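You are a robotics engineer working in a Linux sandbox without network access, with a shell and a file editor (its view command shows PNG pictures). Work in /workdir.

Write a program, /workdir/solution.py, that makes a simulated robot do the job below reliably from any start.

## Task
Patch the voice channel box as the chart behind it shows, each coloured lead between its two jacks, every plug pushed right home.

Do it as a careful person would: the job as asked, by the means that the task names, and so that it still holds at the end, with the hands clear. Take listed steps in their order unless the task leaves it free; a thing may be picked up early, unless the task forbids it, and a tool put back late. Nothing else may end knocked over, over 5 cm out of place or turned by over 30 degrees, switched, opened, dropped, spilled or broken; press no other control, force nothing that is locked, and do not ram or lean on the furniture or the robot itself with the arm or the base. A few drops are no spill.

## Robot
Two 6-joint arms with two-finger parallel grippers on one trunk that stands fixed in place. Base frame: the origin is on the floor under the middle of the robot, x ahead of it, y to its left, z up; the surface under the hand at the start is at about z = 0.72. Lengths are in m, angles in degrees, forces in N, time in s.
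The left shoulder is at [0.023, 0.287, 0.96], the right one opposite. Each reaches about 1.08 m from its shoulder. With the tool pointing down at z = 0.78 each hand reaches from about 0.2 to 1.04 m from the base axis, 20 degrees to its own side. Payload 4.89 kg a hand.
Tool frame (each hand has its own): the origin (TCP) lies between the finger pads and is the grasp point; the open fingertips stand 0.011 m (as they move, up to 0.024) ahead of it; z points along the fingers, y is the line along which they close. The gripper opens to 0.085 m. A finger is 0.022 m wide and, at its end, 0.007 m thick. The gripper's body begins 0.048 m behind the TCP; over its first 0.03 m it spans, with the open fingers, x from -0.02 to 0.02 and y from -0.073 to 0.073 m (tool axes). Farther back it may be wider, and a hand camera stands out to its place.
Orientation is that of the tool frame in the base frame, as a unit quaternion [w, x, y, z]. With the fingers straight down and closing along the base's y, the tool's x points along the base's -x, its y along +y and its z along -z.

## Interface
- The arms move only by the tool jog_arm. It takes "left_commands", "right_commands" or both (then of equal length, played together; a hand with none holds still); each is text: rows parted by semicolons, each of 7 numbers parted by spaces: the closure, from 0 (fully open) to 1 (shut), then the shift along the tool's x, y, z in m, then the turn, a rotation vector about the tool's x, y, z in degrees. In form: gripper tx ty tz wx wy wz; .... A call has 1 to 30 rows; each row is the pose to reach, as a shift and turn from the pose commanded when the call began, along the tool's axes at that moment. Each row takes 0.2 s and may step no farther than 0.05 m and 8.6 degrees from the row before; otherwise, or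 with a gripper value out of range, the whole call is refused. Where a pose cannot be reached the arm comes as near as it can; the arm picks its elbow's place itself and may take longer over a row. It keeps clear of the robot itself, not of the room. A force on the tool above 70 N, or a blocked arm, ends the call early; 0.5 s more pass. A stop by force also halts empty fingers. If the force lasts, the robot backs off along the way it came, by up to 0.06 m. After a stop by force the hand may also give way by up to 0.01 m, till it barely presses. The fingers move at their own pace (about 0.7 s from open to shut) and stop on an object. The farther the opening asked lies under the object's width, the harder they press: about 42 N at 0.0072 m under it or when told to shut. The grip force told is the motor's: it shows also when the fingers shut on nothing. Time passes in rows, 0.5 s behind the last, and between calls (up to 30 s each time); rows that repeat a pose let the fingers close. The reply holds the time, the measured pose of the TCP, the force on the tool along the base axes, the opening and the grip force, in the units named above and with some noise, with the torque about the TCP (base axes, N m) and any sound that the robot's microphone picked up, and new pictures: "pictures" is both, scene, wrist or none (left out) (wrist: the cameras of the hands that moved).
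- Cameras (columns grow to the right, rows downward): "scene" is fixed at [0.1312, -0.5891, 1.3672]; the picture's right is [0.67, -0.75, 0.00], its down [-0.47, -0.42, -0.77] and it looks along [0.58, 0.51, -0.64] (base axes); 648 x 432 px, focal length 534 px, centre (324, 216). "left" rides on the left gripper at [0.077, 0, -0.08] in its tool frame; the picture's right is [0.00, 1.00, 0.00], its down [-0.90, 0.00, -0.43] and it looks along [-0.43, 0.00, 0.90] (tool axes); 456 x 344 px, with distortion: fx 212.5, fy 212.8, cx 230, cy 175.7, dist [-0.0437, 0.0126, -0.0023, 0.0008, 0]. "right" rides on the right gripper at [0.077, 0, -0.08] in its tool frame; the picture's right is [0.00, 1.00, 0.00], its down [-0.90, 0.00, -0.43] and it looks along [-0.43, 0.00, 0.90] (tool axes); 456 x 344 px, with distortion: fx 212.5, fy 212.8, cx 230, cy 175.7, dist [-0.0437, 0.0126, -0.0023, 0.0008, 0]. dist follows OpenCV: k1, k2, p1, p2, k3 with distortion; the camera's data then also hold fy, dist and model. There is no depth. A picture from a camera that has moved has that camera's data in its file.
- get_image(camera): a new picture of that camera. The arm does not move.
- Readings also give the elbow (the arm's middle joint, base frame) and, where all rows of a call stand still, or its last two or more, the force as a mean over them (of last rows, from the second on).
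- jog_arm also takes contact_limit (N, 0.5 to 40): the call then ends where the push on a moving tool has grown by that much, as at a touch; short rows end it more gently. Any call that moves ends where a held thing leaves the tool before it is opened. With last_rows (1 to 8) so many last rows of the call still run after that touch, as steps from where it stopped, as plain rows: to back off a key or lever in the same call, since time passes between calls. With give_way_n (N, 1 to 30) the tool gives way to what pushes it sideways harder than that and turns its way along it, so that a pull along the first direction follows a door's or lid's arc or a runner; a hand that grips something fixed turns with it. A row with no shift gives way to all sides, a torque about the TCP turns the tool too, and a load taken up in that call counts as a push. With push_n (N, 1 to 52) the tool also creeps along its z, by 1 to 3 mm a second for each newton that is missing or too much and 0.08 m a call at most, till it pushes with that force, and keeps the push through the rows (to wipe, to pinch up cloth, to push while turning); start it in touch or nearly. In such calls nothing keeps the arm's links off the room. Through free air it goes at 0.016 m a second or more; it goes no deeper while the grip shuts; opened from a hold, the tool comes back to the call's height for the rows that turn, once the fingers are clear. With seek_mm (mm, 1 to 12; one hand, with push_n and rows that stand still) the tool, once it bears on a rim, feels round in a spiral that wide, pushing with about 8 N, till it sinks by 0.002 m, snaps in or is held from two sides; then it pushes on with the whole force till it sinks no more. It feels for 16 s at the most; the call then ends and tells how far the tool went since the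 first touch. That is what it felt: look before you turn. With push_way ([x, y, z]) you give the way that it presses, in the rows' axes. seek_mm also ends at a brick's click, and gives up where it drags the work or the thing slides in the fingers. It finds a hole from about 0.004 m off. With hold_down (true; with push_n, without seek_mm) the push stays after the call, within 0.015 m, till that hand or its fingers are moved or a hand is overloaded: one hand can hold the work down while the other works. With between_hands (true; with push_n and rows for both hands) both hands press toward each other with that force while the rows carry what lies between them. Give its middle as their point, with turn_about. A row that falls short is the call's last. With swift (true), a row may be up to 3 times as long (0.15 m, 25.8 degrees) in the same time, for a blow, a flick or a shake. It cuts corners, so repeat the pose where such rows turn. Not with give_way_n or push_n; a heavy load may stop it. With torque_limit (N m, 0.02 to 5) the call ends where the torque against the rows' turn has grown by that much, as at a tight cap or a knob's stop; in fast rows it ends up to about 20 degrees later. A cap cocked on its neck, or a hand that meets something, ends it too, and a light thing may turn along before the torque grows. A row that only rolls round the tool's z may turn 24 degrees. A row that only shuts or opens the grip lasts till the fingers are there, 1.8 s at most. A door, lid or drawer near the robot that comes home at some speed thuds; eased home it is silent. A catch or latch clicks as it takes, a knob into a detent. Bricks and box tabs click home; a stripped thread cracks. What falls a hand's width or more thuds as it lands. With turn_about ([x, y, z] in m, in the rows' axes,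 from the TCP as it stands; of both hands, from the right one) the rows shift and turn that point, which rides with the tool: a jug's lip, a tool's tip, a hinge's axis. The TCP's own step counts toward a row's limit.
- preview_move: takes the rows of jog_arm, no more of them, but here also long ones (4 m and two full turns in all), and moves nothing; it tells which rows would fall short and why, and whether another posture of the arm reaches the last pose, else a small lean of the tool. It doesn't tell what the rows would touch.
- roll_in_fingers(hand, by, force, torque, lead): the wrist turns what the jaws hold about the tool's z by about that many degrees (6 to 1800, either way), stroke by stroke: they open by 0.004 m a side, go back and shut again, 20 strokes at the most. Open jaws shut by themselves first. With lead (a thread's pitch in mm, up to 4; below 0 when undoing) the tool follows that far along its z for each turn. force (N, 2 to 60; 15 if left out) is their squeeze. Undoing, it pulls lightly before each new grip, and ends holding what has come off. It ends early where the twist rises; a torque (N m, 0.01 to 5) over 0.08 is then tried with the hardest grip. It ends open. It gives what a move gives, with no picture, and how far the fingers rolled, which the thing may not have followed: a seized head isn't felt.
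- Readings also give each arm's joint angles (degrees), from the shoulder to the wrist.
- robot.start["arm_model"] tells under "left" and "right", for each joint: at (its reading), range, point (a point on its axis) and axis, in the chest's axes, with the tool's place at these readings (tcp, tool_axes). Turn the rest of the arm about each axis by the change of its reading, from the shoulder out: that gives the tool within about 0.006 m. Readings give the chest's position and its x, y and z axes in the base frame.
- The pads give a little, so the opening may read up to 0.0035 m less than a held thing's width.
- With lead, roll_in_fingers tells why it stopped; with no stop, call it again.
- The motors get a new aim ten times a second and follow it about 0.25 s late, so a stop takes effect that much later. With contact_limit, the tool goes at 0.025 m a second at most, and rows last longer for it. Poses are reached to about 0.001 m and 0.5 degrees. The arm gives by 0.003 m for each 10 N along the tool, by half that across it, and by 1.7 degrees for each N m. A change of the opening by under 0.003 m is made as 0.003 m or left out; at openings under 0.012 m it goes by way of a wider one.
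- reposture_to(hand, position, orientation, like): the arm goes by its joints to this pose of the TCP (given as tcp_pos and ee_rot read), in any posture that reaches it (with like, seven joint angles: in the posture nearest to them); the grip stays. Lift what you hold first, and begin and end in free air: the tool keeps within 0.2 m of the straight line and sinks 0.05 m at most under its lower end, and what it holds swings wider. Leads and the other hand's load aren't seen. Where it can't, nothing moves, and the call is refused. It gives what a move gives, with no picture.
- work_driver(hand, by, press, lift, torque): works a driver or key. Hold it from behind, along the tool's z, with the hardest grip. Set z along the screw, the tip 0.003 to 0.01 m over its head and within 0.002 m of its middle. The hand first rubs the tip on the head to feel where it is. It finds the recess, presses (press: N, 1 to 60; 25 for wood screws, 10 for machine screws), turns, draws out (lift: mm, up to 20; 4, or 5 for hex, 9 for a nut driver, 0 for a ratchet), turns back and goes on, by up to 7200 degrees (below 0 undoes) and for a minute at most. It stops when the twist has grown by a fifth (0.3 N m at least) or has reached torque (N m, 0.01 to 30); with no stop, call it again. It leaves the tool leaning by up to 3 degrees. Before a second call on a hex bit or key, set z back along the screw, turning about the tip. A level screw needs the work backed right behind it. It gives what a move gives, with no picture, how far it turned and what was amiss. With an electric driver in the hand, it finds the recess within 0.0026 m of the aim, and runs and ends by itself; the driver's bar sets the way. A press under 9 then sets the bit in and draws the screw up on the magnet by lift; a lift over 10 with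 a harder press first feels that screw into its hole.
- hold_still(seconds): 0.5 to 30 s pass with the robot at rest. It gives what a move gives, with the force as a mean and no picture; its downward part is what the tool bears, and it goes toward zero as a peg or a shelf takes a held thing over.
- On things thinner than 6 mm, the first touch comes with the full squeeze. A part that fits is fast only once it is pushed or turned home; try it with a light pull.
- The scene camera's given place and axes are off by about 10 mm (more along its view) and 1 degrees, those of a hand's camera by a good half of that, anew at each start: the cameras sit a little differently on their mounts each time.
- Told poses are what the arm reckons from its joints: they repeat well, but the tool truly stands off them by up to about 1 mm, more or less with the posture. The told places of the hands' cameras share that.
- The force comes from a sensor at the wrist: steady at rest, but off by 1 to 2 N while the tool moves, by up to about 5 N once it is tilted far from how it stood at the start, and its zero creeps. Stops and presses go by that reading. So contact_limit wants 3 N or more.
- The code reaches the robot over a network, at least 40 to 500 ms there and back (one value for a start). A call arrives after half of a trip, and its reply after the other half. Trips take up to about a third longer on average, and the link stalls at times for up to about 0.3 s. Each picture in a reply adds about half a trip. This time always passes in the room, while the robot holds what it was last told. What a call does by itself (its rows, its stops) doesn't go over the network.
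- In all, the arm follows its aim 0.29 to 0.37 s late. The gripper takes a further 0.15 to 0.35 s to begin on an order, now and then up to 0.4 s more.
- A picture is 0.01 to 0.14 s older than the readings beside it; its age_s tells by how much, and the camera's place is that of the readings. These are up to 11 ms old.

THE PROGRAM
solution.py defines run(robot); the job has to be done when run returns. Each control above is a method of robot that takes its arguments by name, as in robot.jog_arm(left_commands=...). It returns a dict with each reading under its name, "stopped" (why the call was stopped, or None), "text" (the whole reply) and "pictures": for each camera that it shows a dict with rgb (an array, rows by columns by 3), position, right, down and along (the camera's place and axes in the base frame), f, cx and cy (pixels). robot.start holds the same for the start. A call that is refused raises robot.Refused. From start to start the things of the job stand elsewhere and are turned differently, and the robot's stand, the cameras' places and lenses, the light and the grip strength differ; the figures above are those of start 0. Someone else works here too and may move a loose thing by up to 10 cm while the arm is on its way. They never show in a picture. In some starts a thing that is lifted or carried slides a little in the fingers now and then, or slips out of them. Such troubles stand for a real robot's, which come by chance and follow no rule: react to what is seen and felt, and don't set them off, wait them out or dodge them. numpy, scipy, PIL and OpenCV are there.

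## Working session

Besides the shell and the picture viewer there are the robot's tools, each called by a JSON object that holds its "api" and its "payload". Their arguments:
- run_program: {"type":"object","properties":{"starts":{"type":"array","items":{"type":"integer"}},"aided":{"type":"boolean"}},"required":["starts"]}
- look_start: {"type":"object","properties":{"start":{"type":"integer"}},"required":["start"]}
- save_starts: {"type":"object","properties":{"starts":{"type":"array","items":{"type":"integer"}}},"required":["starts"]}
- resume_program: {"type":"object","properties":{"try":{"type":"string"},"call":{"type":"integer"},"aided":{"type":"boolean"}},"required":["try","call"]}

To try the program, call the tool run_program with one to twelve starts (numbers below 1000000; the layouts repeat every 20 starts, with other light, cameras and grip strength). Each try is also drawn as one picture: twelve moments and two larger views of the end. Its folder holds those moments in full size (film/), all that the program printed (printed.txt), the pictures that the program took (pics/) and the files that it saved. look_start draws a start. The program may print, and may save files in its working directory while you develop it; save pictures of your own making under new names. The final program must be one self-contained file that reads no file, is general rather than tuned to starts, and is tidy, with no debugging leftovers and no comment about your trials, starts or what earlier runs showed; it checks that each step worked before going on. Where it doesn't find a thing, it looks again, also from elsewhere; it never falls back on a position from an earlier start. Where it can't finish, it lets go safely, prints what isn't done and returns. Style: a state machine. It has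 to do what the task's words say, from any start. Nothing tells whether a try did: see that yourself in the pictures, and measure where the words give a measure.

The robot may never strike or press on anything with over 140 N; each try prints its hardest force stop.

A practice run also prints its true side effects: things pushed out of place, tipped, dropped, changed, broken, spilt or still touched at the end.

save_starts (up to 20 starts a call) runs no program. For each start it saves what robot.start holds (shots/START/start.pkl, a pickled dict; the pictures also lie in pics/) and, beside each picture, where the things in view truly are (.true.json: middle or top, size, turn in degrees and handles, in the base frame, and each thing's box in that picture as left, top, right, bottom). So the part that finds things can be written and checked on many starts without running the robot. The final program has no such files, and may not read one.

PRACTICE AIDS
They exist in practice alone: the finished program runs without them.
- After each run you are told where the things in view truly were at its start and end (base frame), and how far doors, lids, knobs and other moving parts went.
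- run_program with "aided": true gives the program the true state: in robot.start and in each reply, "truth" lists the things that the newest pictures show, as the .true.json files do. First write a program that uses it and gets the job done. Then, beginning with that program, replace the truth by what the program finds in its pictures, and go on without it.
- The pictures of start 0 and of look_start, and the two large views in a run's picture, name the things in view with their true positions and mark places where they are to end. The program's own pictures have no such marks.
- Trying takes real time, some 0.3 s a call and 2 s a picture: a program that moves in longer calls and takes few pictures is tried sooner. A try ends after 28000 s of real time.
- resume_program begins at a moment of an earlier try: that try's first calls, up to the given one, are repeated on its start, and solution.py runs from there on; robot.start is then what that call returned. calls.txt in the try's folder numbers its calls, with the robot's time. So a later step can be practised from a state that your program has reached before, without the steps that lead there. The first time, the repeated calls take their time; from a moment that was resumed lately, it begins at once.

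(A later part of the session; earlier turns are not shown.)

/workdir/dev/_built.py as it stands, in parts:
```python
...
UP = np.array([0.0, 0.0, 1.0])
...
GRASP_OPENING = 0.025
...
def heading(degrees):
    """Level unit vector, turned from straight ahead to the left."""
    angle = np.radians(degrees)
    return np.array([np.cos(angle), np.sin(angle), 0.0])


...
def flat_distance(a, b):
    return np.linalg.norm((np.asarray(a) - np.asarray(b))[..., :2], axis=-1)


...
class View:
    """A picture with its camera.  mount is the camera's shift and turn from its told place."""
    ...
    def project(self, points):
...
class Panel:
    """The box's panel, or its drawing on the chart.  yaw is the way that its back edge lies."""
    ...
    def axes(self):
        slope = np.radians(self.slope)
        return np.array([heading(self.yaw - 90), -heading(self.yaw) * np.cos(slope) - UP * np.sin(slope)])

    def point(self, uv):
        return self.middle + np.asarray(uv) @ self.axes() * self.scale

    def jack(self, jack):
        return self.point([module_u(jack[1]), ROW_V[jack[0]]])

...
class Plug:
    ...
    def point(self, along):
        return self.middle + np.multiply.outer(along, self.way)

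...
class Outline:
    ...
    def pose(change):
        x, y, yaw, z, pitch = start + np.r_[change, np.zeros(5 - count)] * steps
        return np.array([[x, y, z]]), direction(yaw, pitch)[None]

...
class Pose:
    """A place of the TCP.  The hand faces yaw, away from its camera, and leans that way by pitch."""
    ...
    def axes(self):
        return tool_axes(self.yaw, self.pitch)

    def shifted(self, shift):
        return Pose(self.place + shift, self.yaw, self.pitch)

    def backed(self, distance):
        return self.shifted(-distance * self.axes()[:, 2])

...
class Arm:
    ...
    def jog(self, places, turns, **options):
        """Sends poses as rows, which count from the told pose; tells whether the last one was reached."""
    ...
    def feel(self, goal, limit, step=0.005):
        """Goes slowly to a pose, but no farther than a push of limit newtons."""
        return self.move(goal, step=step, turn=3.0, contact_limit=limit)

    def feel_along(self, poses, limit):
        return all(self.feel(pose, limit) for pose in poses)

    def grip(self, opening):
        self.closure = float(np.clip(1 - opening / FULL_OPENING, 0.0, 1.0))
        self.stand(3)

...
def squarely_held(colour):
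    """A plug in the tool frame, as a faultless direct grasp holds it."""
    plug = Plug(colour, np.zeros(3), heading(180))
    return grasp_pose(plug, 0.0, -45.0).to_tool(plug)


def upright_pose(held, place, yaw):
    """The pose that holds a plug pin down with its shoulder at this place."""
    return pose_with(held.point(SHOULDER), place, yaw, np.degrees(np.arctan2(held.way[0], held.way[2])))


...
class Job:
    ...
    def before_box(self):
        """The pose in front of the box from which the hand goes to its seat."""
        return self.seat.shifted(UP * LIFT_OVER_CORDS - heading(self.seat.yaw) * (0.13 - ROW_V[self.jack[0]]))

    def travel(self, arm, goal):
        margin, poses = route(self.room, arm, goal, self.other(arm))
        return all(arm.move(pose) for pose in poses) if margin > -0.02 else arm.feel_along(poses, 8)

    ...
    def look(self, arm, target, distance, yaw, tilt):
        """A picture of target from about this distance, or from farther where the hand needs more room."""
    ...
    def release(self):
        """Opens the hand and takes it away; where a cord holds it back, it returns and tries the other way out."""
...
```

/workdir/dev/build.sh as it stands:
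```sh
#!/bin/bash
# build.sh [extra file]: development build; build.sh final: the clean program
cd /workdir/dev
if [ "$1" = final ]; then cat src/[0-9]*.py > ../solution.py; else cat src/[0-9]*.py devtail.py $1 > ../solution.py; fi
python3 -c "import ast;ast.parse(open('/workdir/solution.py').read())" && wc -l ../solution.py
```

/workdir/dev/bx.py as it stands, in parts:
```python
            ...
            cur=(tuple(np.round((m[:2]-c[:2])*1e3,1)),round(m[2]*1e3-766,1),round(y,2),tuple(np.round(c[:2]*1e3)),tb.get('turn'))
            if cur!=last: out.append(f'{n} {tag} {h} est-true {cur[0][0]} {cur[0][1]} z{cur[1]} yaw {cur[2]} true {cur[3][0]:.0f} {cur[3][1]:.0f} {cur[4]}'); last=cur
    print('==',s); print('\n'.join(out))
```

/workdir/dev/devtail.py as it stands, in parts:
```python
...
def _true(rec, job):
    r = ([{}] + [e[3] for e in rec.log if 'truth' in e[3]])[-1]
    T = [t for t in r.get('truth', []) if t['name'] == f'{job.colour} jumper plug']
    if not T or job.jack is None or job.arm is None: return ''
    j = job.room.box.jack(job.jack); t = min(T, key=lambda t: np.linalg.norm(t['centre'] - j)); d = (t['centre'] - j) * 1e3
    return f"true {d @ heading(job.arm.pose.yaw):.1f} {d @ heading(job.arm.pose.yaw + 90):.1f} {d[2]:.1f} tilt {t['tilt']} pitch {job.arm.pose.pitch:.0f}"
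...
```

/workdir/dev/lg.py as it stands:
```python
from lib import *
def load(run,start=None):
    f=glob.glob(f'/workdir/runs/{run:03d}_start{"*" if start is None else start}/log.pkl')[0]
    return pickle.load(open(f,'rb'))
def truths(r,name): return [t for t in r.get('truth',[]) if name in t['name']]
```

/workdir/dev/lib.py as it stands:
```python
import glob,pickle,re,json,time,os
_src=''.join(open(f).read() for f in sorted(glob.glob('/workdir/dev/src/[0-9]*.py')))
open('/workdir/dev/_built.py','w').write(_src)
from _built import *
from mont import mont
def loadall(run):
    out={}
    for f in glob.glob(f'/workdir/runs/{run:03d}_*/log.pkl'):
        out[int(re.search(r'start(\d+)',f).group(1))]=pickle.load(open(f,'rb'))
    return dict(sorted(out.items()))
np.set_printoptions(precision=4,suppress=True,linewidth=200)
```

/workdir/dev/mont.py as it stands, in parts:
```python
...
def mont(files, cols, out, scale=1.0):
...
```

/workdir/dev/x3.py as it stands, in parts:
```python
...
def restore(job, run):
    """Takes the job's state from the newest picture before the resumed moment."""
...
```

View /workdir/dev/z.png

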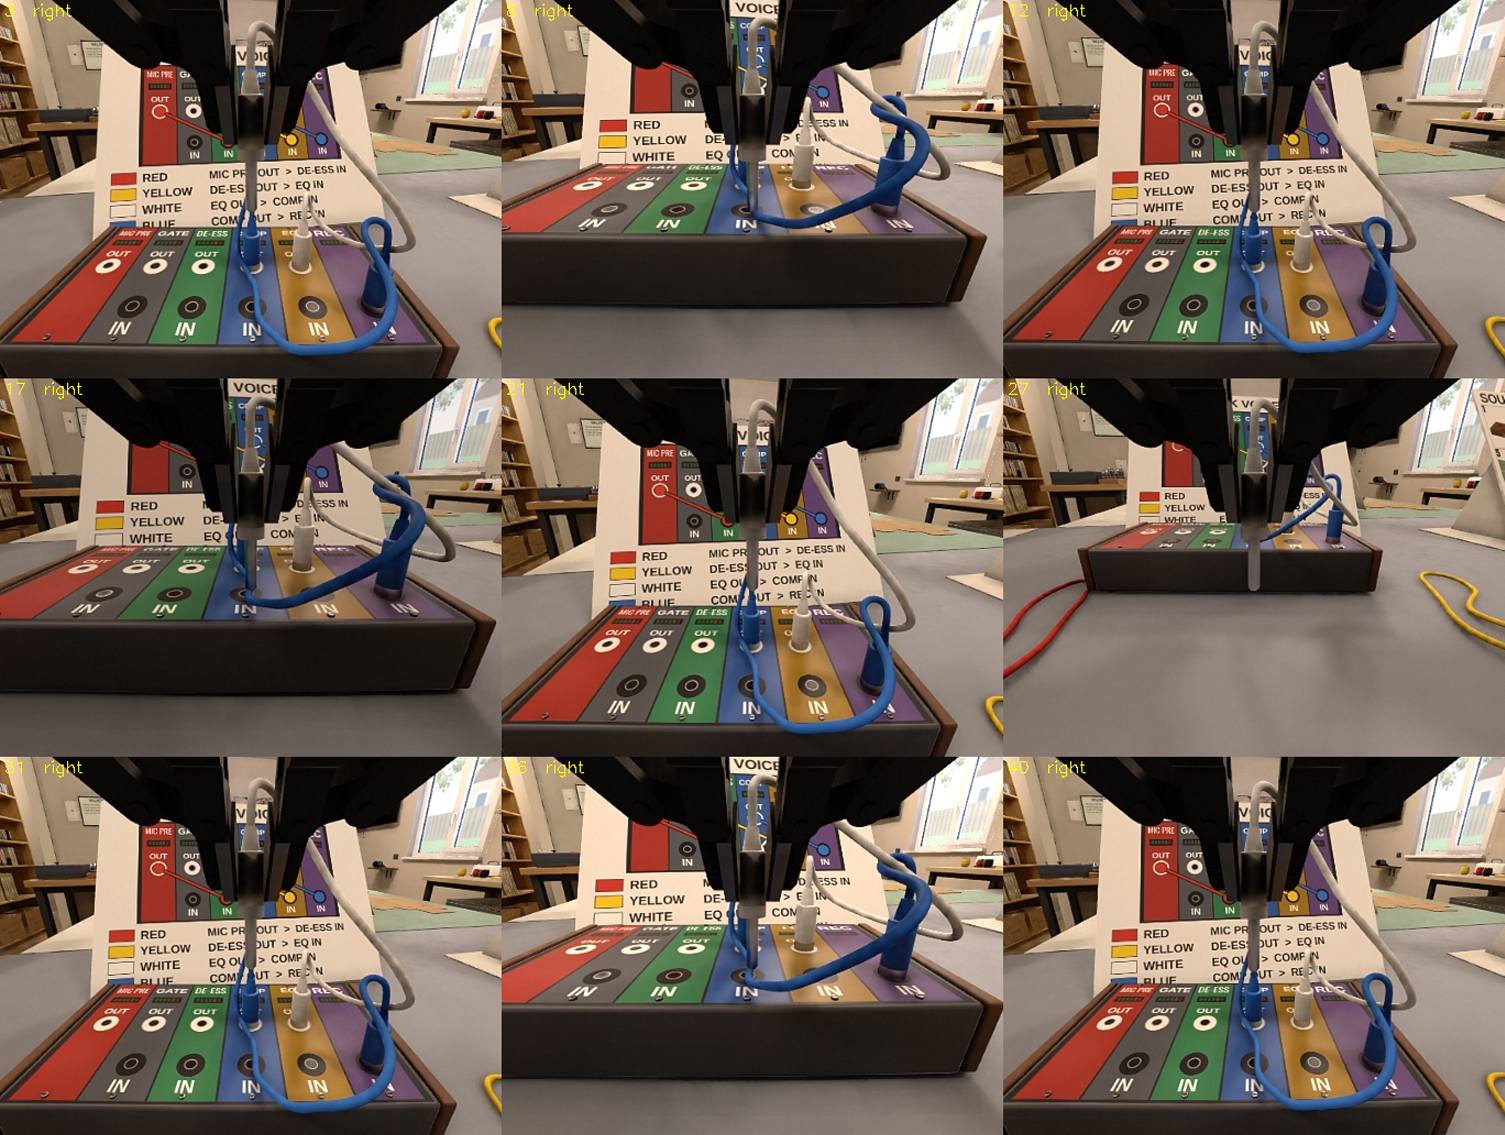

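```bash
cd /workdir/dev && cat > t11.py <<'EOF'
from lg import *
for run,s in ((38,16),(37,12),(38,10),(38,19),(38,14),(38,13)):
    st,log=load(run,s); prev=None; out=[]
    for k,(n,tag,h,r) in enumerate(log):
        if tag=='sweep' and prev!='sweep':
            seq=[e for e in log[k:k+16] if e[1]=='sweep' and 'ctx' not in e[3]]
            P=[np.array(e[3][h+'_tcp_pos']) for e in seq]
            if len(seq)<13: print(run,s,n,'short',len(seq)); prev=tag; continue
            F=lambda e:np.array(e[3][h+'_force'])
            print(run,s,n,'touchF %.1f'%F(seq[3])[2],'skim+%.1f'%((P[4][2]-P[3][2])*1e3),'Fz %.1f'%F(seq[4])[2],' | '.join(f"{flat_distance(P[i],P[4])*1e3:.0f}{'!' if seq[i][3]['stopped'] else ''} dz{(P[i][2]-P[4][2])*1e3:.1f} F{np.hypot(*F(seq[i])[:2]):.1f},{F(seq[i])[2]:.1f}" for i in (5,7,9,11)))
        prev=tag
EOF
python3 t11.py
```

```text
38 16 295 touchF 1.6 skim+2.6 Fz 4.1 44 dz-2.1 F0.5,0.2 | 38 dz-2.3 F0.6,0.7 | 38 dz-1.7 F1.0,-0.3 | 40 dz-2.3 F1.6,0.0
38 16 326 touchF 1.5 skim+0.5 Fz 0.4 44 dz0.0 F0.7,-1.2 | 26 dz0.3 F0.1,-0.6 | 3! dz2.2 F1.4,2.3 | 24! dz2.3 F1.1,2.0
38 16 357 touchF 2.0 skim+2.2 Fz 1.3 38 dz-2.1 F0.7,0.0 | 5! dz0.4 F1.4,2.2 | 4! dz0.3 F2.0,2.2 | 44 dz-1.0 F1.2,-0.2
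38 16 388 touchF 1.0 skim+1.3 Fz 0.7 26 dz-0.3 F0.2,-0.9 | 4! dz-0.1 F0.4,-1.3 | 24 dz1.6 F0.9,3.8 | 44 dz-1.0 F0.9,0.1
37 12 575 touchF 1.9 skim+0.4 Fz 0.6 9! dz3.2 F1.4,5.3 | 36! dz1.0 F3.8,1.5 | 38 dz0.6 F0.8,1.1 | 32 dz1.1 F2.2,1.2
37 12 600 touchF 2.1 skim+0.3 Fz 0.0 43! dz1.0 F1.1,1.3 | 26 dz1.3 F1.1,1.0 | 21 dz0.7 F1.2,0.0 | 24 dz0.5 F1.1,1.8
37 12 625 touchF 1.6 skim+1.0 Fz 1.6 37 dz0.2 F2.9,2.3 | 37! dz2.3 F1.4,4.5 | 32 dz1.0 F1.9,1.3 | 45! dz0.8 F0.8,1.2
37 12 659 touchF 1.8 skim+1.1 Fz 1.2 11! dz2.4 F1.6,4.2 | 12! dz1.8 F0.9,4.5 | 24 dz-0.2 F1.2,0.9 | 44 dz0.0 F0.4,1.5
38 10 913 short 2
38 10 1138 touchF -0.3 skim+1.1 Fz -1.5 19! dz0.0 F2.6,-1.2 | 12! dz0.1 F3.5,-0.8 | 14 dz0.3 F0.7,-1.5 | 31 dz-0.1 F1.9,-0.5
38 10 1166 touchF -0.2 skim+1.1 Fz -1.1 22 dz-0.2 F3.5,-0.9 | 14! dz-0.6 F3.4,-2.5 | 22 dz-0.8 F0.8,-1.4 | 24! dz2.1 F1.2,3.1
38 19 79 touchF 3.9 skim+-0.1 Fz 2.4 43 dz0.4 F1.4,1.8 | 44 dz0.5 F1.4,1.7 | 44 dz0.8 F1.3,2.1 | 43 dz0.9 F1.6,2.2
38 19 762 touchF 2.5 skim+1.3 Fz 0.9 11! dz1.2 F2.4,3.9 | 38 dz-0.8 F2.6,1.3 | 37 dz-0.1 F3.3,1.3 | 32 dz-0.2 F1.9,1.0
38 19 1601 touchF 3.5 skim+0.8 Fz 2.4 30 dz-0.1 F2.4,2.7 | 13 dz0.2 F2.1,2.4 | 16 dz0.1 F0.9,2.8 | 36 dz0.0 F0.7,2.2
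38 19 1629 touchF 3.4 skim+1.1 Fz 2.5 5 dz-0.1 F1.3,2.2 | 13 dz0.0 F1.2,2.7 | 22 dz-0.3 F1.0,2.4 | 44 dz-0.8 F0.6,2.7
38 14 438 touchF -2.5 skim+0.9 Fz -3.6 32 dz-0.1 F4.3,-3.3 | 37 dz-0.7 F2.6,-2.9 | 16! dz2.0 F2.7,0.6 | 32 dz0.0 F3.9,-3.1
38 13 207 touchF 1.3 skim+2.5 Fz 3.4 23 dz-2.8 F2.0,0.0 | 44 dz-1.5 F1.8,0.0 | 35! dz-2.4 F2.2,0.2 | 44 dz-2.0 F2.6,0.3
```

```bash
cd /workdir/dev && cat resume.py - > x3.py <<'EOF'
def top(job):
    box = job.room.box
    job.look(job.arm, box.jack(('IN', 3)), 0.24, box.yaw, 30)
def spin(job, jack, a, b):
    foot = job.room.box.jack(jack); arm = job.arm; box = job.room.box
    job.jack = jack; job.held = squarely_held('blue'); job.seat = upright_pose(job.held, foot, box.yaw + a); around = job.seat
    job.travel(arm, job.before_box().shifted(UP * 0.03)); arm.grip(GRASP_OPENING)
    ok = arm.feel_along([around.backed(0.04).shifted(UP * 0.02 - heading(around.yaw) * 0.04), around.backed(0.03), around], 8)
    arm.grip(0.0)
    poses = [upright_pose(job.held, foot, box.yaw + t) for t in np.linspace(a, b, 20)]
    arm.jog(np.array([p.place for p in poses]), Rotation.from_matrix([p.axes() for p in poses]))
    r = arm.robot.log[-1][3]
    print('spin', jack, a, b, ok, arm.opening, r[arm.hand + '_torque'], arm.heard, [(t['turned'] if 'turned' in t else t.get('yaw')) for t in r['truth'] if t['name'] == 'blue jumper plug'])
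    job.seat = poses[-1]; job.release()
def dev_first(job):
    restore(job, 38); arm = job.arm
    job.held = squarely_held(job.colour); job.seat = upright_pose(job.held, job.room.box.jack(job.jack), job.seat.yaw)
    arm.feel(job.seat.shifted(UP * 0.016), 35, 0.002); job.release(); top(job)
    for a, b in ((40, -30), (40, -30), (-30, 40), (-30, 40), (-30, 40), (-30, 40)):
        spin(job, ('IN', 5), a, b); top(job)
    return None
EOF
./build.sh x3.py; python3 -c "
from lg import *
st,log=load(38,16); print([t for t in log[300][3]['truth'] if 'plug' in t['name']][0])"
```

```text
1735 ../solution.py
{'name': 'red jumper plug', 'centre': [0.569, 0.25, 0.727], 'size': [0.013, 0.013, 0.071], 'yaw': -115.0, 'tilt': 90, 'foot_top_z': [0.72, 0.733]}
```

{"api": "resume_program", "payload": {"try": "038_start16", "call": 289, "aided": true}}

```text
start 16: the program ran to its end; ended at 1078 s after 99 calls; force stops 0; side effects: none; picture: runs/042_start16/film.png
truly, at the start (base frame, m): red jumper lead middle [0.686, 0.248, 0.723]; red jumper plug middle [0.569, 0.25, 0.727], turned -115.0 degrees; red jumper plug middle [0.584, 0.283, 0.727], turned -115.0 degrees; yellow jumper lead middle [0.65, -0.114, 0.723]; yellow jumper plug middle [0.542, -0.089, 0.727], turned -66.0 degrees; yellow jumper plug middle [0.557, -0.122, 0.727], turned -66.0 degrees; white jumper lead middle [0.832, 0.446, 0.723]; white jumper plug middle [0.738, 0.378, 0.727], turned -63.0 degrees; white jumper plug middle [0.721, 0.41, 0.727], turned -63.0 degrees; blue jumper lead middle [0.84, -0.129, 0.723]; blue jumper plug middle [0.741, -0.095, 0.727], turned -91.0 degrees; blue jumper plug middle [0.741, -0.131, 0.727], turned -91.0 degrees; low diffuser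 block middle [0.635, 0.475, 0.747], turned -87.0 degrees; hinge post middle [0.501, -0.427, 0.741], turned -90.0 degrees; low diffuser block middle [0.71, 0.475, 0.747], turned -88.0 degrees; short diffuser block middle [0.635, 0.55, 0.735], turned -94.0 degrees
truly, at the end (base frame, m): red jumper lead middle [0.686, 0.248, 0.723]; red jumper plug middle [0.569, 0.25, 0.727], turned -115.0 degrees; red jumper plug middle [0.584, 0.283, 0.727], turned -115.0 degrees; yellow jumper lead middle [0.65, -0.114, 0.723]; yellow jumper plug middle [0.542, -0.089, 0.727], turned -66.0 degrees; yellow jumper plug middle [0.557, -0.122, 0.727], turned -66.0 degrees; white jumper lead middle [0.735, -0.001, 0.809]; white jumper plug middle [0.759, 0.022, 0.772], turned -126.0 degrees; white jumper plug middle [0.725, 0.07, 0.78], turned 79.0 degrees; blue jumper lead middle [0.726, 0.028, 0.791]; blue jumper plug middle [0.71, -0.01, 0.772], turned 51.0 degrees; blue jumper plug middle [0.766, 0.062, 0.772], turned 24.0 degrees; voice channel box middle [0.768, 0.083, 0.743], turned -100.0 degrees; voice chain chart middle [0.986, 0.036, 0.853], turned -92.0 degrees; low diffuser block middle [0.635, 0.475, 0.747], turned -87.0 degrees; low diffuser block middle [0.71, 0.475, 0.747], turned -88.0 degrees
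spin ('IN', 5) 40 -30 True 0.0144 [-0.3, -0.16, 0.0]  [-160.0, 24.0]
spin ('IN', 5) 40 -30 True 0.0132 [-0.33, -0.28, 0.02]  [138.0, 24.0]
spin ('IN', 5) -30 40 True 0.0132 [0.08, -0.15, 0.01]  [-151.0, 24.0]
spin ('IN', 5) -30 40 True 0.0144 [0.05, -0.14, -0.06]  [-82.0, 24.0]
spin ('IN', 5) -30 40 True 0.0135 [0.09, -0.11, -0.03]  [-17.0, 24.0]
spin ('IN', 5) -30 40 True 0.0144 [-0.17, -0.02, -0.06]  [51.0, 24.0]
proud r[-45, -45] w[0, 8] y[-45, -45] home 3 t 1078
```

```bash
cd /workdir/dev && rm -f z.png; cat > jv.py <<'EOF'
# jv.py run start tags cols [lo hi]: crops of the box
from lg import *
import sys
st,log=load(int(sys.argv[1]),int(sys.argv[2])); tags=sys.argv[3].split(','); ims=[]
lo,hi=(int(sys.argv[5]),int(sys.argv[6])) if len(sys.argv)>5 else (0,10**6)
for n,tag,h,r in log:
    if 'ctx' in r and (tag in tags or tags==['all']) and lo<=n<=hi:
        c=r['ctx']; v=View(r['pictures'][h],c['arms'][h][3]); b=Panel(*c['box'])
        q=v.project(b.point([0.03,0.02])+UP*0.01); w=np.linalg.norm(v.project(b.point([0.13,0.02]))-v.project(b.point([-0.07,0.02])))*1.3
        im=cv2.getRectSubPix(v.rgb[...,::-1].astype(np.uint8),(int(w),int(w*0.8)),(float(q[0]),float(q[1])))
        im=np.ascontiguousarray(cv2.resize(im,(360,288),interpolation=cv2.INTER_CUBIC)[::-1,::-1]); cv2.putText(im,f'{n} {tag}',(3,14),0,0.5,(0,255,255),1); ims.append(im)
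mont(ims,int(sys.argv[4]),'z.png',1)
EOF
python3 jv.py 42 16 all 4
```

```text
(no output)
```

View /workdir/dev/z.png

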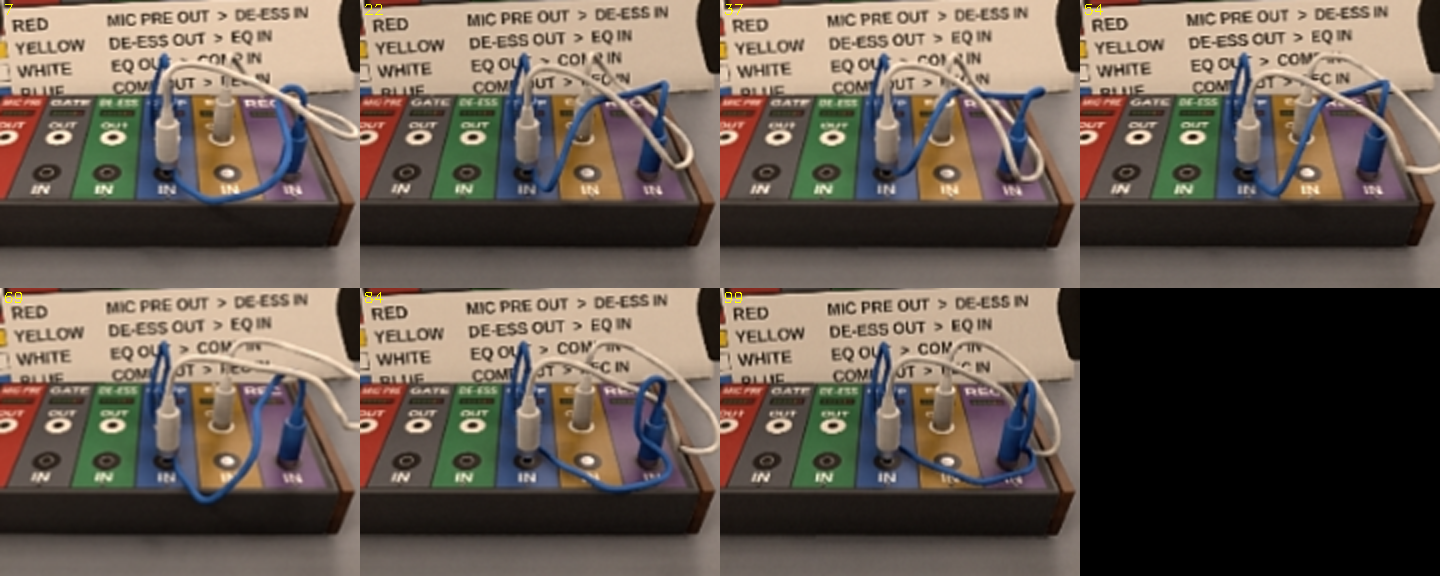

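```bash
cd /workdir/dev && cat resume.py - > x3.py <<'EOF'
def dev_first(job):
    restore(job, 38); arm = job.arm; h = arm.hand
    base = Pose(arm.told_place, job.seat.yaw, arm.pose.pitch); out = []
    for up in np.arange(0, 0.0101, 0.0005):
        arm.jog(np.tile(base.place + UP * up, (3, 1)), Rotation.concatenate([arm.told_turn] * 3)); arm.told_place = base.place + UP * up
        r = arm.robot.log[-1][3]; T = {t['name']: t for t in r['truth']}
        out.append(f"{up*1e3:.1f}:z{(arm.pose.place[2]-base.place[2])*1e3:.1f} F{r.get(h + '_mean force', r[h + '_force'])[2]:.1f} p{_true(arm.robot, job).split()[3]} b{T.get('voice channel box', {'centre':[0,0,0]})['centre'][2]} {r.get('heard','')}")
    print(' | '.join(out))
    return None
EOF
./build.sh x3.py
```

```text
1723 ../solution.py
```

{"api": "resume_program", "payload": {"try": "038_start16", "call": 432, "aided": true}}

```text
start 16: the program ran to its end; ended at 1130 s after 0 calls; force stops 0; side effects: jumper white b is still touched; picture: runs/043_start16/film.png
truly, at the start (base frame, m): red jumper lead middle [0.686, 0.248, 0.723]; red jumper plug middle [0.569, 0.25, 0.727], turned -115.0 degrees; red jumper plug middle [0.584, 0.283, 0.727], turned -115.0 degrees; yellow jumper lead middle [0.65, -0.114, 0.723]; yellow jumper plug middle [0.542, -0.089, 0.727], turned -66.0 degrees; yellow jumper plug middle [0.557, -0.122, 0.727], turned -66.0 degrees; white jumper lead middle [0.832, 0.446, 0.723]; white jumper plug middle [0.738, 0.378, 0.727], turned -63.0 degrees; white jumper plug middle [0.721, 0.41, 0.727], turned -63.0 degrees; blue jumper lead middle [0.84, -0.129, 0.723]; blue jumper plug middle [0.741, -0.095, 0.727], turned -91.0 degrees; blue jumper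 plug middle [0.741, -0.131, 0.727], turned -91.0 degrees; low diffuser block middle [0.635, 0.475, 0.747], turned -87.0 degrees; hinge post middle [0.501, -0.427, 0.741], turned -90.0 degrees; low diffuser block middle [0.71, 0.475, 0.747], turned -88.0 degrees; short diffuser block middle [0.635, 0.55, 0.735], turned -94.0 degrees
truly, at the end (base frame, m): red jumper lead middle [0.686, 0.248, 0.723]; red jumper plug middle [0.569, 0.25, 0.727], turned -115.0 degrees; red jumper plug middle [0.584, 0.283, 0.727], turned -115.0 degrees; yellow jumper lead middle [0.65, -0.114, 0.723]; yellow jumper plug middle [0.542, -0.089, 0.727], turned -66.0 degrees; yellow jumper plug middle [0.557, -0.122, 0.727], turned -66.0 degrees; white jumper lead middle [0.729, 0.003, 0.814]; white jumper plug middle [0.759, 0.022, 0.772], turned -125.0 degrees; white jumper plug middle [0.725, 0.07, 0.774], turned 80.0 degrees; blue jumper lead middle [0.722, 0.042, 0.798]; blue jumper plug middle [0.71, -0.011, 0.772], turned -84.0 degrees; blue jumper plug middle [0.766, 0.062, 0.772], turned 23.0 degrees; voice channel box middle [0.768, 0.083, 0.743], turned -100.0 degrees; voice chain chart middle [0.986, 0.036, 0.853], turned -92.0 degrees; china door knob middle [0.42, -0.5, 0.733], turned -90.0 degrees; frame thumb nut middle [0.42, -0.565, 0.727], turned -90.0 degrees
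Traceback (most recent call last):
  File "solution.py", line 1663, in run
    state = globals().get('dev_first', lambda j: j.find_box)(job)
  File "solution.py", line 1716, in dev_first
    restore(job, 38); arm = job.arm; h = arm.hand
    ~~~~~~~^^^^^^^^^
  File "solution.py", line 1696, in restore
    else: raise RuntimeError('no match')
          ^^^^^^^^^^^^^^^^^^^^^^^^^^^^^^
RuntimeError: no match

home 0 t 0
```

{"api": "resume_program", "payload": {"try": "038_start16", "call": 155, "aided": true}}

```text
start 16: the program ran to its end; ended at 454 s after 21 calls; force stops 0; side effects: jumper blue a is still touched; jumper blue lead is still touched; picture: runs/044_start16/film.png
truly, at the start (base frame, m): red jumper lead middle [0.686, 0.248, 0.723]; red jumper plug middle [0.569, 0.25, 0.727], turned -115.0 degrees; red jumper plug middle [0.584, 0.283, 0.727], turned -115.0 degrees; yellow jumper lead middle [0.65, -0.114, 0.723]; yellow jumper plug middle [0.542, -0.089, 0.727], turned -66.0 degrees; yellow jumper plug middle [0.557, -0.122, 0.727], turned -66.0 degrees; white jumper lead middle [0.832, 0.446, 0.723]; white jumper plug middle [0.738, 0.378, 0.727], turned -63.0 degrees; white jumper plug middle [0.721, 0.41, 0.727], turned -63.0 degrees; blue jumper lead middle [0.84, -0.129, 0.723]; blue jumper plug middle [0.741, -0.095, 0.727], turned -91.0 degrees; blue jumper plug middle [0.741, -0.131, 0.727], turned -91.0 degrees; low diffuser block middle [0.635, 0.475, 0.747], turned -87.0 degrees; hinge post middle [0.501, -0.427, 0.741], turned -90.0 degrees; low diffuser block middle [0.71, 0.475, 0.747], turned -88.0 degrees; short diffuser block middle [0.635, 0.55, 0.735], turned -94.0 degrees
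truly, at the end (base frame, m): red jumper lead middle [0.686, 0.248, 0.723]; red jumper plug middle [0.569, 0.25, 0.727], turned -115.0 degrees; red jumper plug middle [0.584, 0.283, 0.727], turned -115.0 degrees; yellow jumper lead middle [0.65, -0.114, 0.723]; yellow jumper plug middle [0.542, -0.089, 0.727], turned -66.0 degrees; yellow jumper plug middle [0.557, -0.122, 0.727], turned -66.0 degrees; white jumper lead middle [0.832, 0.446, 0.723]; white jumper plug middle [0.738, 0.378, 0.727], turned -63.0 degrees; white jumper plug middle [0.721, 0.41, 0.727], turned -63.0 degrees; blue jumper lead middle [0.726, 0.049, 0.809]; blue jumper plug middle [0.71, -0.011, 0.779], turned -86.0 degrees; blue jumper plug middle [0.766, 0.062, 0.772], turned 24.0 degrees; voice channel box middle [0.768, 0.083, 0.743], turned -100.0 degrees; voice chain chart middle [0.986, 0.036, 0.853], turned -92.0 degrees; china door knob middle [0.42, -0.5, 0.733], turned -90.0 degrees; frame thumb nut middle [0.42, -0.565, 0.727], turned -90.0 degrees
0.0:z0.0 F2.8 p6.6 b0.743  | 0.5:z0.1 F-0.7 p6.6 b0.743  | 1.0:z0.1 F-2.3 p6.6 b0.743  | 1.5:z0.2 F-4.7 p6.6 b0.743  | 2.0:z0.2 F-6.5 p6.6 b0.743  | 2.5:z1.0 F-7.6 p6.6 b0.743  | 3.0:z1.1 F-7.8 p6.6 b0.743  | 3.5:z1.1 F-7.8 p6.6 b0.743  | 4.0:z1.8 F-8.4 p7.6 b0.743  | 4.5:z2.5 F-8.1 p8.6 b0.743  | 5.0:z2.5 F-7.5 p8.6 b0.743  | 5.5:z3.2 F-8.4 p9.6 b0.743  | 6.0:z3.3 F-8.4 p9.6 b0.743  | 6.5:z4.2 F-8.3 p10.6 b0.743  | 7.0:z4.9 F-8.7 p10.6 b0.743  | 7.5:z5.0 F-8.7 p10.6 b0.743  | 8.0:z5.7 F-9.1 p11.6 b0.743  | 8.5:z6.6 F-8.6 p12.6 b0.743  | 9.0:z7.1 F-8.7 p12.6 b0.743  | 9.5:z7.4 F-9.0 p13.6 b0.743  | 10.0:z7.8 F-9.3 p13.6 b0.743 
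proud r[-45, -45] y[-45, -45] w[-45, -45] b[7, 0] home 1 t 454
```

```bash
cd /workdir/dev && cat resume.py - > x3.py <<'EOF'
def dev_first(job):
    restore(job, 38); arm = job.arm; h = arm.hand
    base = Pose(arm.told_place, job.seat.yaw, arm.pose.pitch); out = []
    for up in np.r_[0, -0.004, -0.008, -0.011, np.arange(-0.013, -0.0291, -0.001), -0.024, -0.02, -0.019, -0.018, -0.017, -0.016, -0.015, -0.012, -0.008, -0.004, 0, 0.004]:
        arm.jog(np.tile(base.place + UP * up, (3, 1)), Rotation.concatenate([arm.told_turn] * 3)); arm.told_place = base.place + UP * up
        r = arm.robot.log[-1][3]
        out.append(f"{up*1e3:.0f}:z{(arm.pose.place[2]-base.place[2])*1e3:.1f} F{r.get(h + '_mean force', r[h + '_force'])[2]:.1f} p{_true(arm.robot, job).split()[3]} {r.get('heard','')}")
    print('| '.join(out))
    return None
EOF
./build.sh x3.py
```

```text
1723 ../solution.py
```

{"api": "resume_program", "payload": {"try": "038_start16", "call": 152, "aided": true}}

```text
start 16: the program ran to its end; ended at 465 s after 33 calls; force stops 0; side effects: jumper blue a is still touched; jumper blue lead is still touched; picture: runs/045_start16/film.png
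truly, at the start (base frame, m): red jumper lead middle [0.686, 0.248, 0.723]; red jumper plug middle [0.569, 0.25, 0.727], turned -115.0 degrees; red jumper plug middle [0.584, 0.283, 0.727], turned -115.0 degrees; yellow jumper lead middle [0.65, -0.114, 0.723]; yellow jumper plug middle [0.542, -0.089, 0.727], turned -66.0 degrees; yellow jumper plug middle [0.557, -0.122, 0.727], turned -66.0 degrees; white jumper lead middle [0.832, 0.446, 0.723]; white jumper plug middle [0.738, 0.378, 0.727], turned -63.0 degrees; white jumper plug middle [0.721, 0.41, 0.727], turned -63.0 degrees; blue jumper lead middle [0.84, -0.129, 0.723]; blue jumper plug middle [0.741, -0.095, 0.727], turned -91.0 degrees; blue jumper plug middle [0.741, -0.131, 0.727], turned -91.0 degrees; low diffuser block middle [0.635, 0.475, 0.747], turned -87.0 degrees; hinge post middle [0.501, -0.427, 0.741], turned -90.0 degrees; low diffuser block middle [0.71, 0.475, 0.747], turned -88.0 degrees; short diffuser block middle [0.635, 0.55, 0.735], turned -94.0 degrees
truly, at the end (base frame, m): red jumper lead middle [0.686, 0.248, 0.723]; red jumper plug middle [0.569, 0.25, 0.727], turned -115.0 degrees; red jumper plug middle [0.584, 0.283, 0.727], turned -115.0 degrees; yellow jumper lead middle [0.65, -0.114, 0.723]; yellow jumper plug middle [0.542, -0.089, 0.727], turned -66.0 degrees; yellow jumper plug middle [0.557, -0.122, 0.727], turned -66.0 degrees; white jumper lead middle [0.832, 0.446, 0.723]; white jumper plug middle [0.738, 0.378, 0.727], turned -63.0 degrees; white jumper plug middle [0.721, 0.41, 0.727], turned -63.0 degrees; blue jumper lead middle [0.726, 0.049, 0.812]; blue jumper plug middle [0.71, -0.011, 0.795], turned -85.0 degrees; blue jumper plug middle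 [0.766, 0.062, 0.772], turned 24.0 degrees; voice channel box middle [0.768, 0.083, 0.743], turned -100.0 degrees; voice chain chart middle [0.986, 0.036, 0.853], turned -92.0 degrees; china door knob middle [0.42, -0.5, 0.733], turned -90.0 degrees; frame thumb nut middle [0.42, -0.565, 0.727], turned -90.0 degrees
0:z-0.1 F3.1 p26.6 | -4:z-1.8 F6.2 p24.6 | -8:z-7.3 F4.9 p18.6 | -11:z-8.5 F8.6 p17.6 | -13:z-9.0 F11.4 p17.6 | -14:z-9.1 F12.1 p17.6 | -15:z-9.4 F13.5 p16.6 | -16:z-9.8 F15.0 p16.6 | -17:z-10.3 F16.3 p16.6 | -18:z-10.6 F16.8 p16.6 | -19:z-14.7 F10.9 p11.6 | -20:z-15.9 F10.5 p10.6 | -21:z-17.0 F10.4 p9.6 | -22:z-17.8 F10.5 p8.6 | -23:z-19.1 F10.5 p7.6 snap| -24:z-20.0 F10.5 p6.6 | -25:z-20.4 F11.9 p6.6 | -26:z-20.4 F14.0 p6.6 | -27:z-20.5 F16.1 p6.6 | -28:z-20.5 F18.0 p6.6 | -29:z-20.7 F19.9 p6.6 | -24:z-20.6 F10.9 p5.6 | -20:z-20.4 F2.9 p6.6 | -19:z-20.4 F0.9 p6.6 | -18:z-20.0 F-2.6 p6.6 | -17:z-19.5 F-7.4 p6.6 | -16:z-18.7 F-7.7 p7.6 | -15:z-18.1 F-7.7 p8.6 | -12:z-15.3 F-8.2 p10.6 | -8:z-10.5 F-8.4 p15.6 | -4:z-4.2 F-1.6 p21.6 | 0:z0.3 F0.3 p26.6 pop| 4:z3.1 F0.6 p29.6 
proud r[-45, -45] y[-45, -45] w[-45, -45] b[23, 0] home 1 t 464
```

```bash
cd /workdir/dev && rm z.png; grep -E "^\[(3[0-4][0-9]|6[3-6][0-9]|8[0-3][0-9]) " ../runs/038_start19/notes.txt | grep -E "find_plugs|best_grasp|measure_plug|seat_and" | cut -c1-210; cat > pk.py <<'EOF'
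# pk.py run start cols scale n...: chosen pictures
from lg import *
import sys
st,log=load(int(sys.argv[1]),int(sys.argv[2])); ims=[]
want=[tuple(map(int,a.split('-'))) for a in sys.argv[5:]]
for n,tag,h,r in log:
    if 'ctx' in r and any(w[0]<=n<=w[-1] for w in want):
        i=np.ascontiguousarray(np.asarray(r['pictures'][h]['rgb'])[::-1,::-1,::-1]); cv2.putText(i,f'{n} {tag} {h}',(3,14),0,0.5,(0,255,255),1); ims.append(i)
mont(ims,int(sys.argv[3]),'z.png',float(sys.argv[4])); print(len(ims))
EOF
python3 pk.py 38 19 4 0.9 326-336 645-668 791-800
```

```text
[322 924s]     find_plugs white (0.610,-0.174,0.726 b46 e0 s0.91)
[328 934s]     find_plugs white (0.608,-0.175,0.732 b46 e5 s0.86)
[328 934s]     best_grasp (0.608,-0.175,0.732 b46 e5 s0.86) -> left (0.608,-0.175,0.732 b46 e5 s0.86) pitch -45 yaw -134 direct True merit 1.45
[336 955s]     measure_plug 2 (0.610,-0.174,0.731 b48 e10 s0.90) err along -27.4 side 0.8 up -1.0 rise -18
[643 1730s]     find_plugs yellow (0.534,-0.074,0.726 b-136 e0 s0.89) (0.736,-0.013,0.757 b13 e34 s0.86) (0.584,-0.024,0.760 b45 e4 s0.86) (0.641,-0.076,0.760 b-163 e4 s0.78) (0.747,-0.008,0.726 b-150 e0 s0.76)
[647 1737s]     find_plugs yellow (0.534,-0.075,0.731 b-134 e-13 s0.94)
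[647 1737s]     best_grasp (0.534,-0.075,0.731 b-134 e-13 s0.94) -> left (0.534,-0.075,0.731 b-134 e-13 s0.94) pitch -32 yaw 46 direct True merit 1.42
[655 1757s]     measure_plug 3 (0.535,-0.075,0.730 b-135 e-7 s0.93) err along 1.4 side 1.0 up -0.5 rise -2
[805 2138s]     find_plugs red (0.610,0.636,0.742 b-83 e-12 s0.79)
[811 2148s]     find_plugs red 
[818 2163s]     find_plugs red 
[823 2175s]     find_plugs red 
[829 2186s]     find_plugs red (0.897,0.184,0.823 b172 e-60 s0.74) (0.608,0.227,0.771 b87 e-74 s0.60)
[829 2186s]     best_grasp  -> None
[837 2198s]     find_plugs red (0.607,0.228,0.762 b-161 e46 s0.65) (0.635,0.202,0.726 b9 e0 s0.63)
12
```

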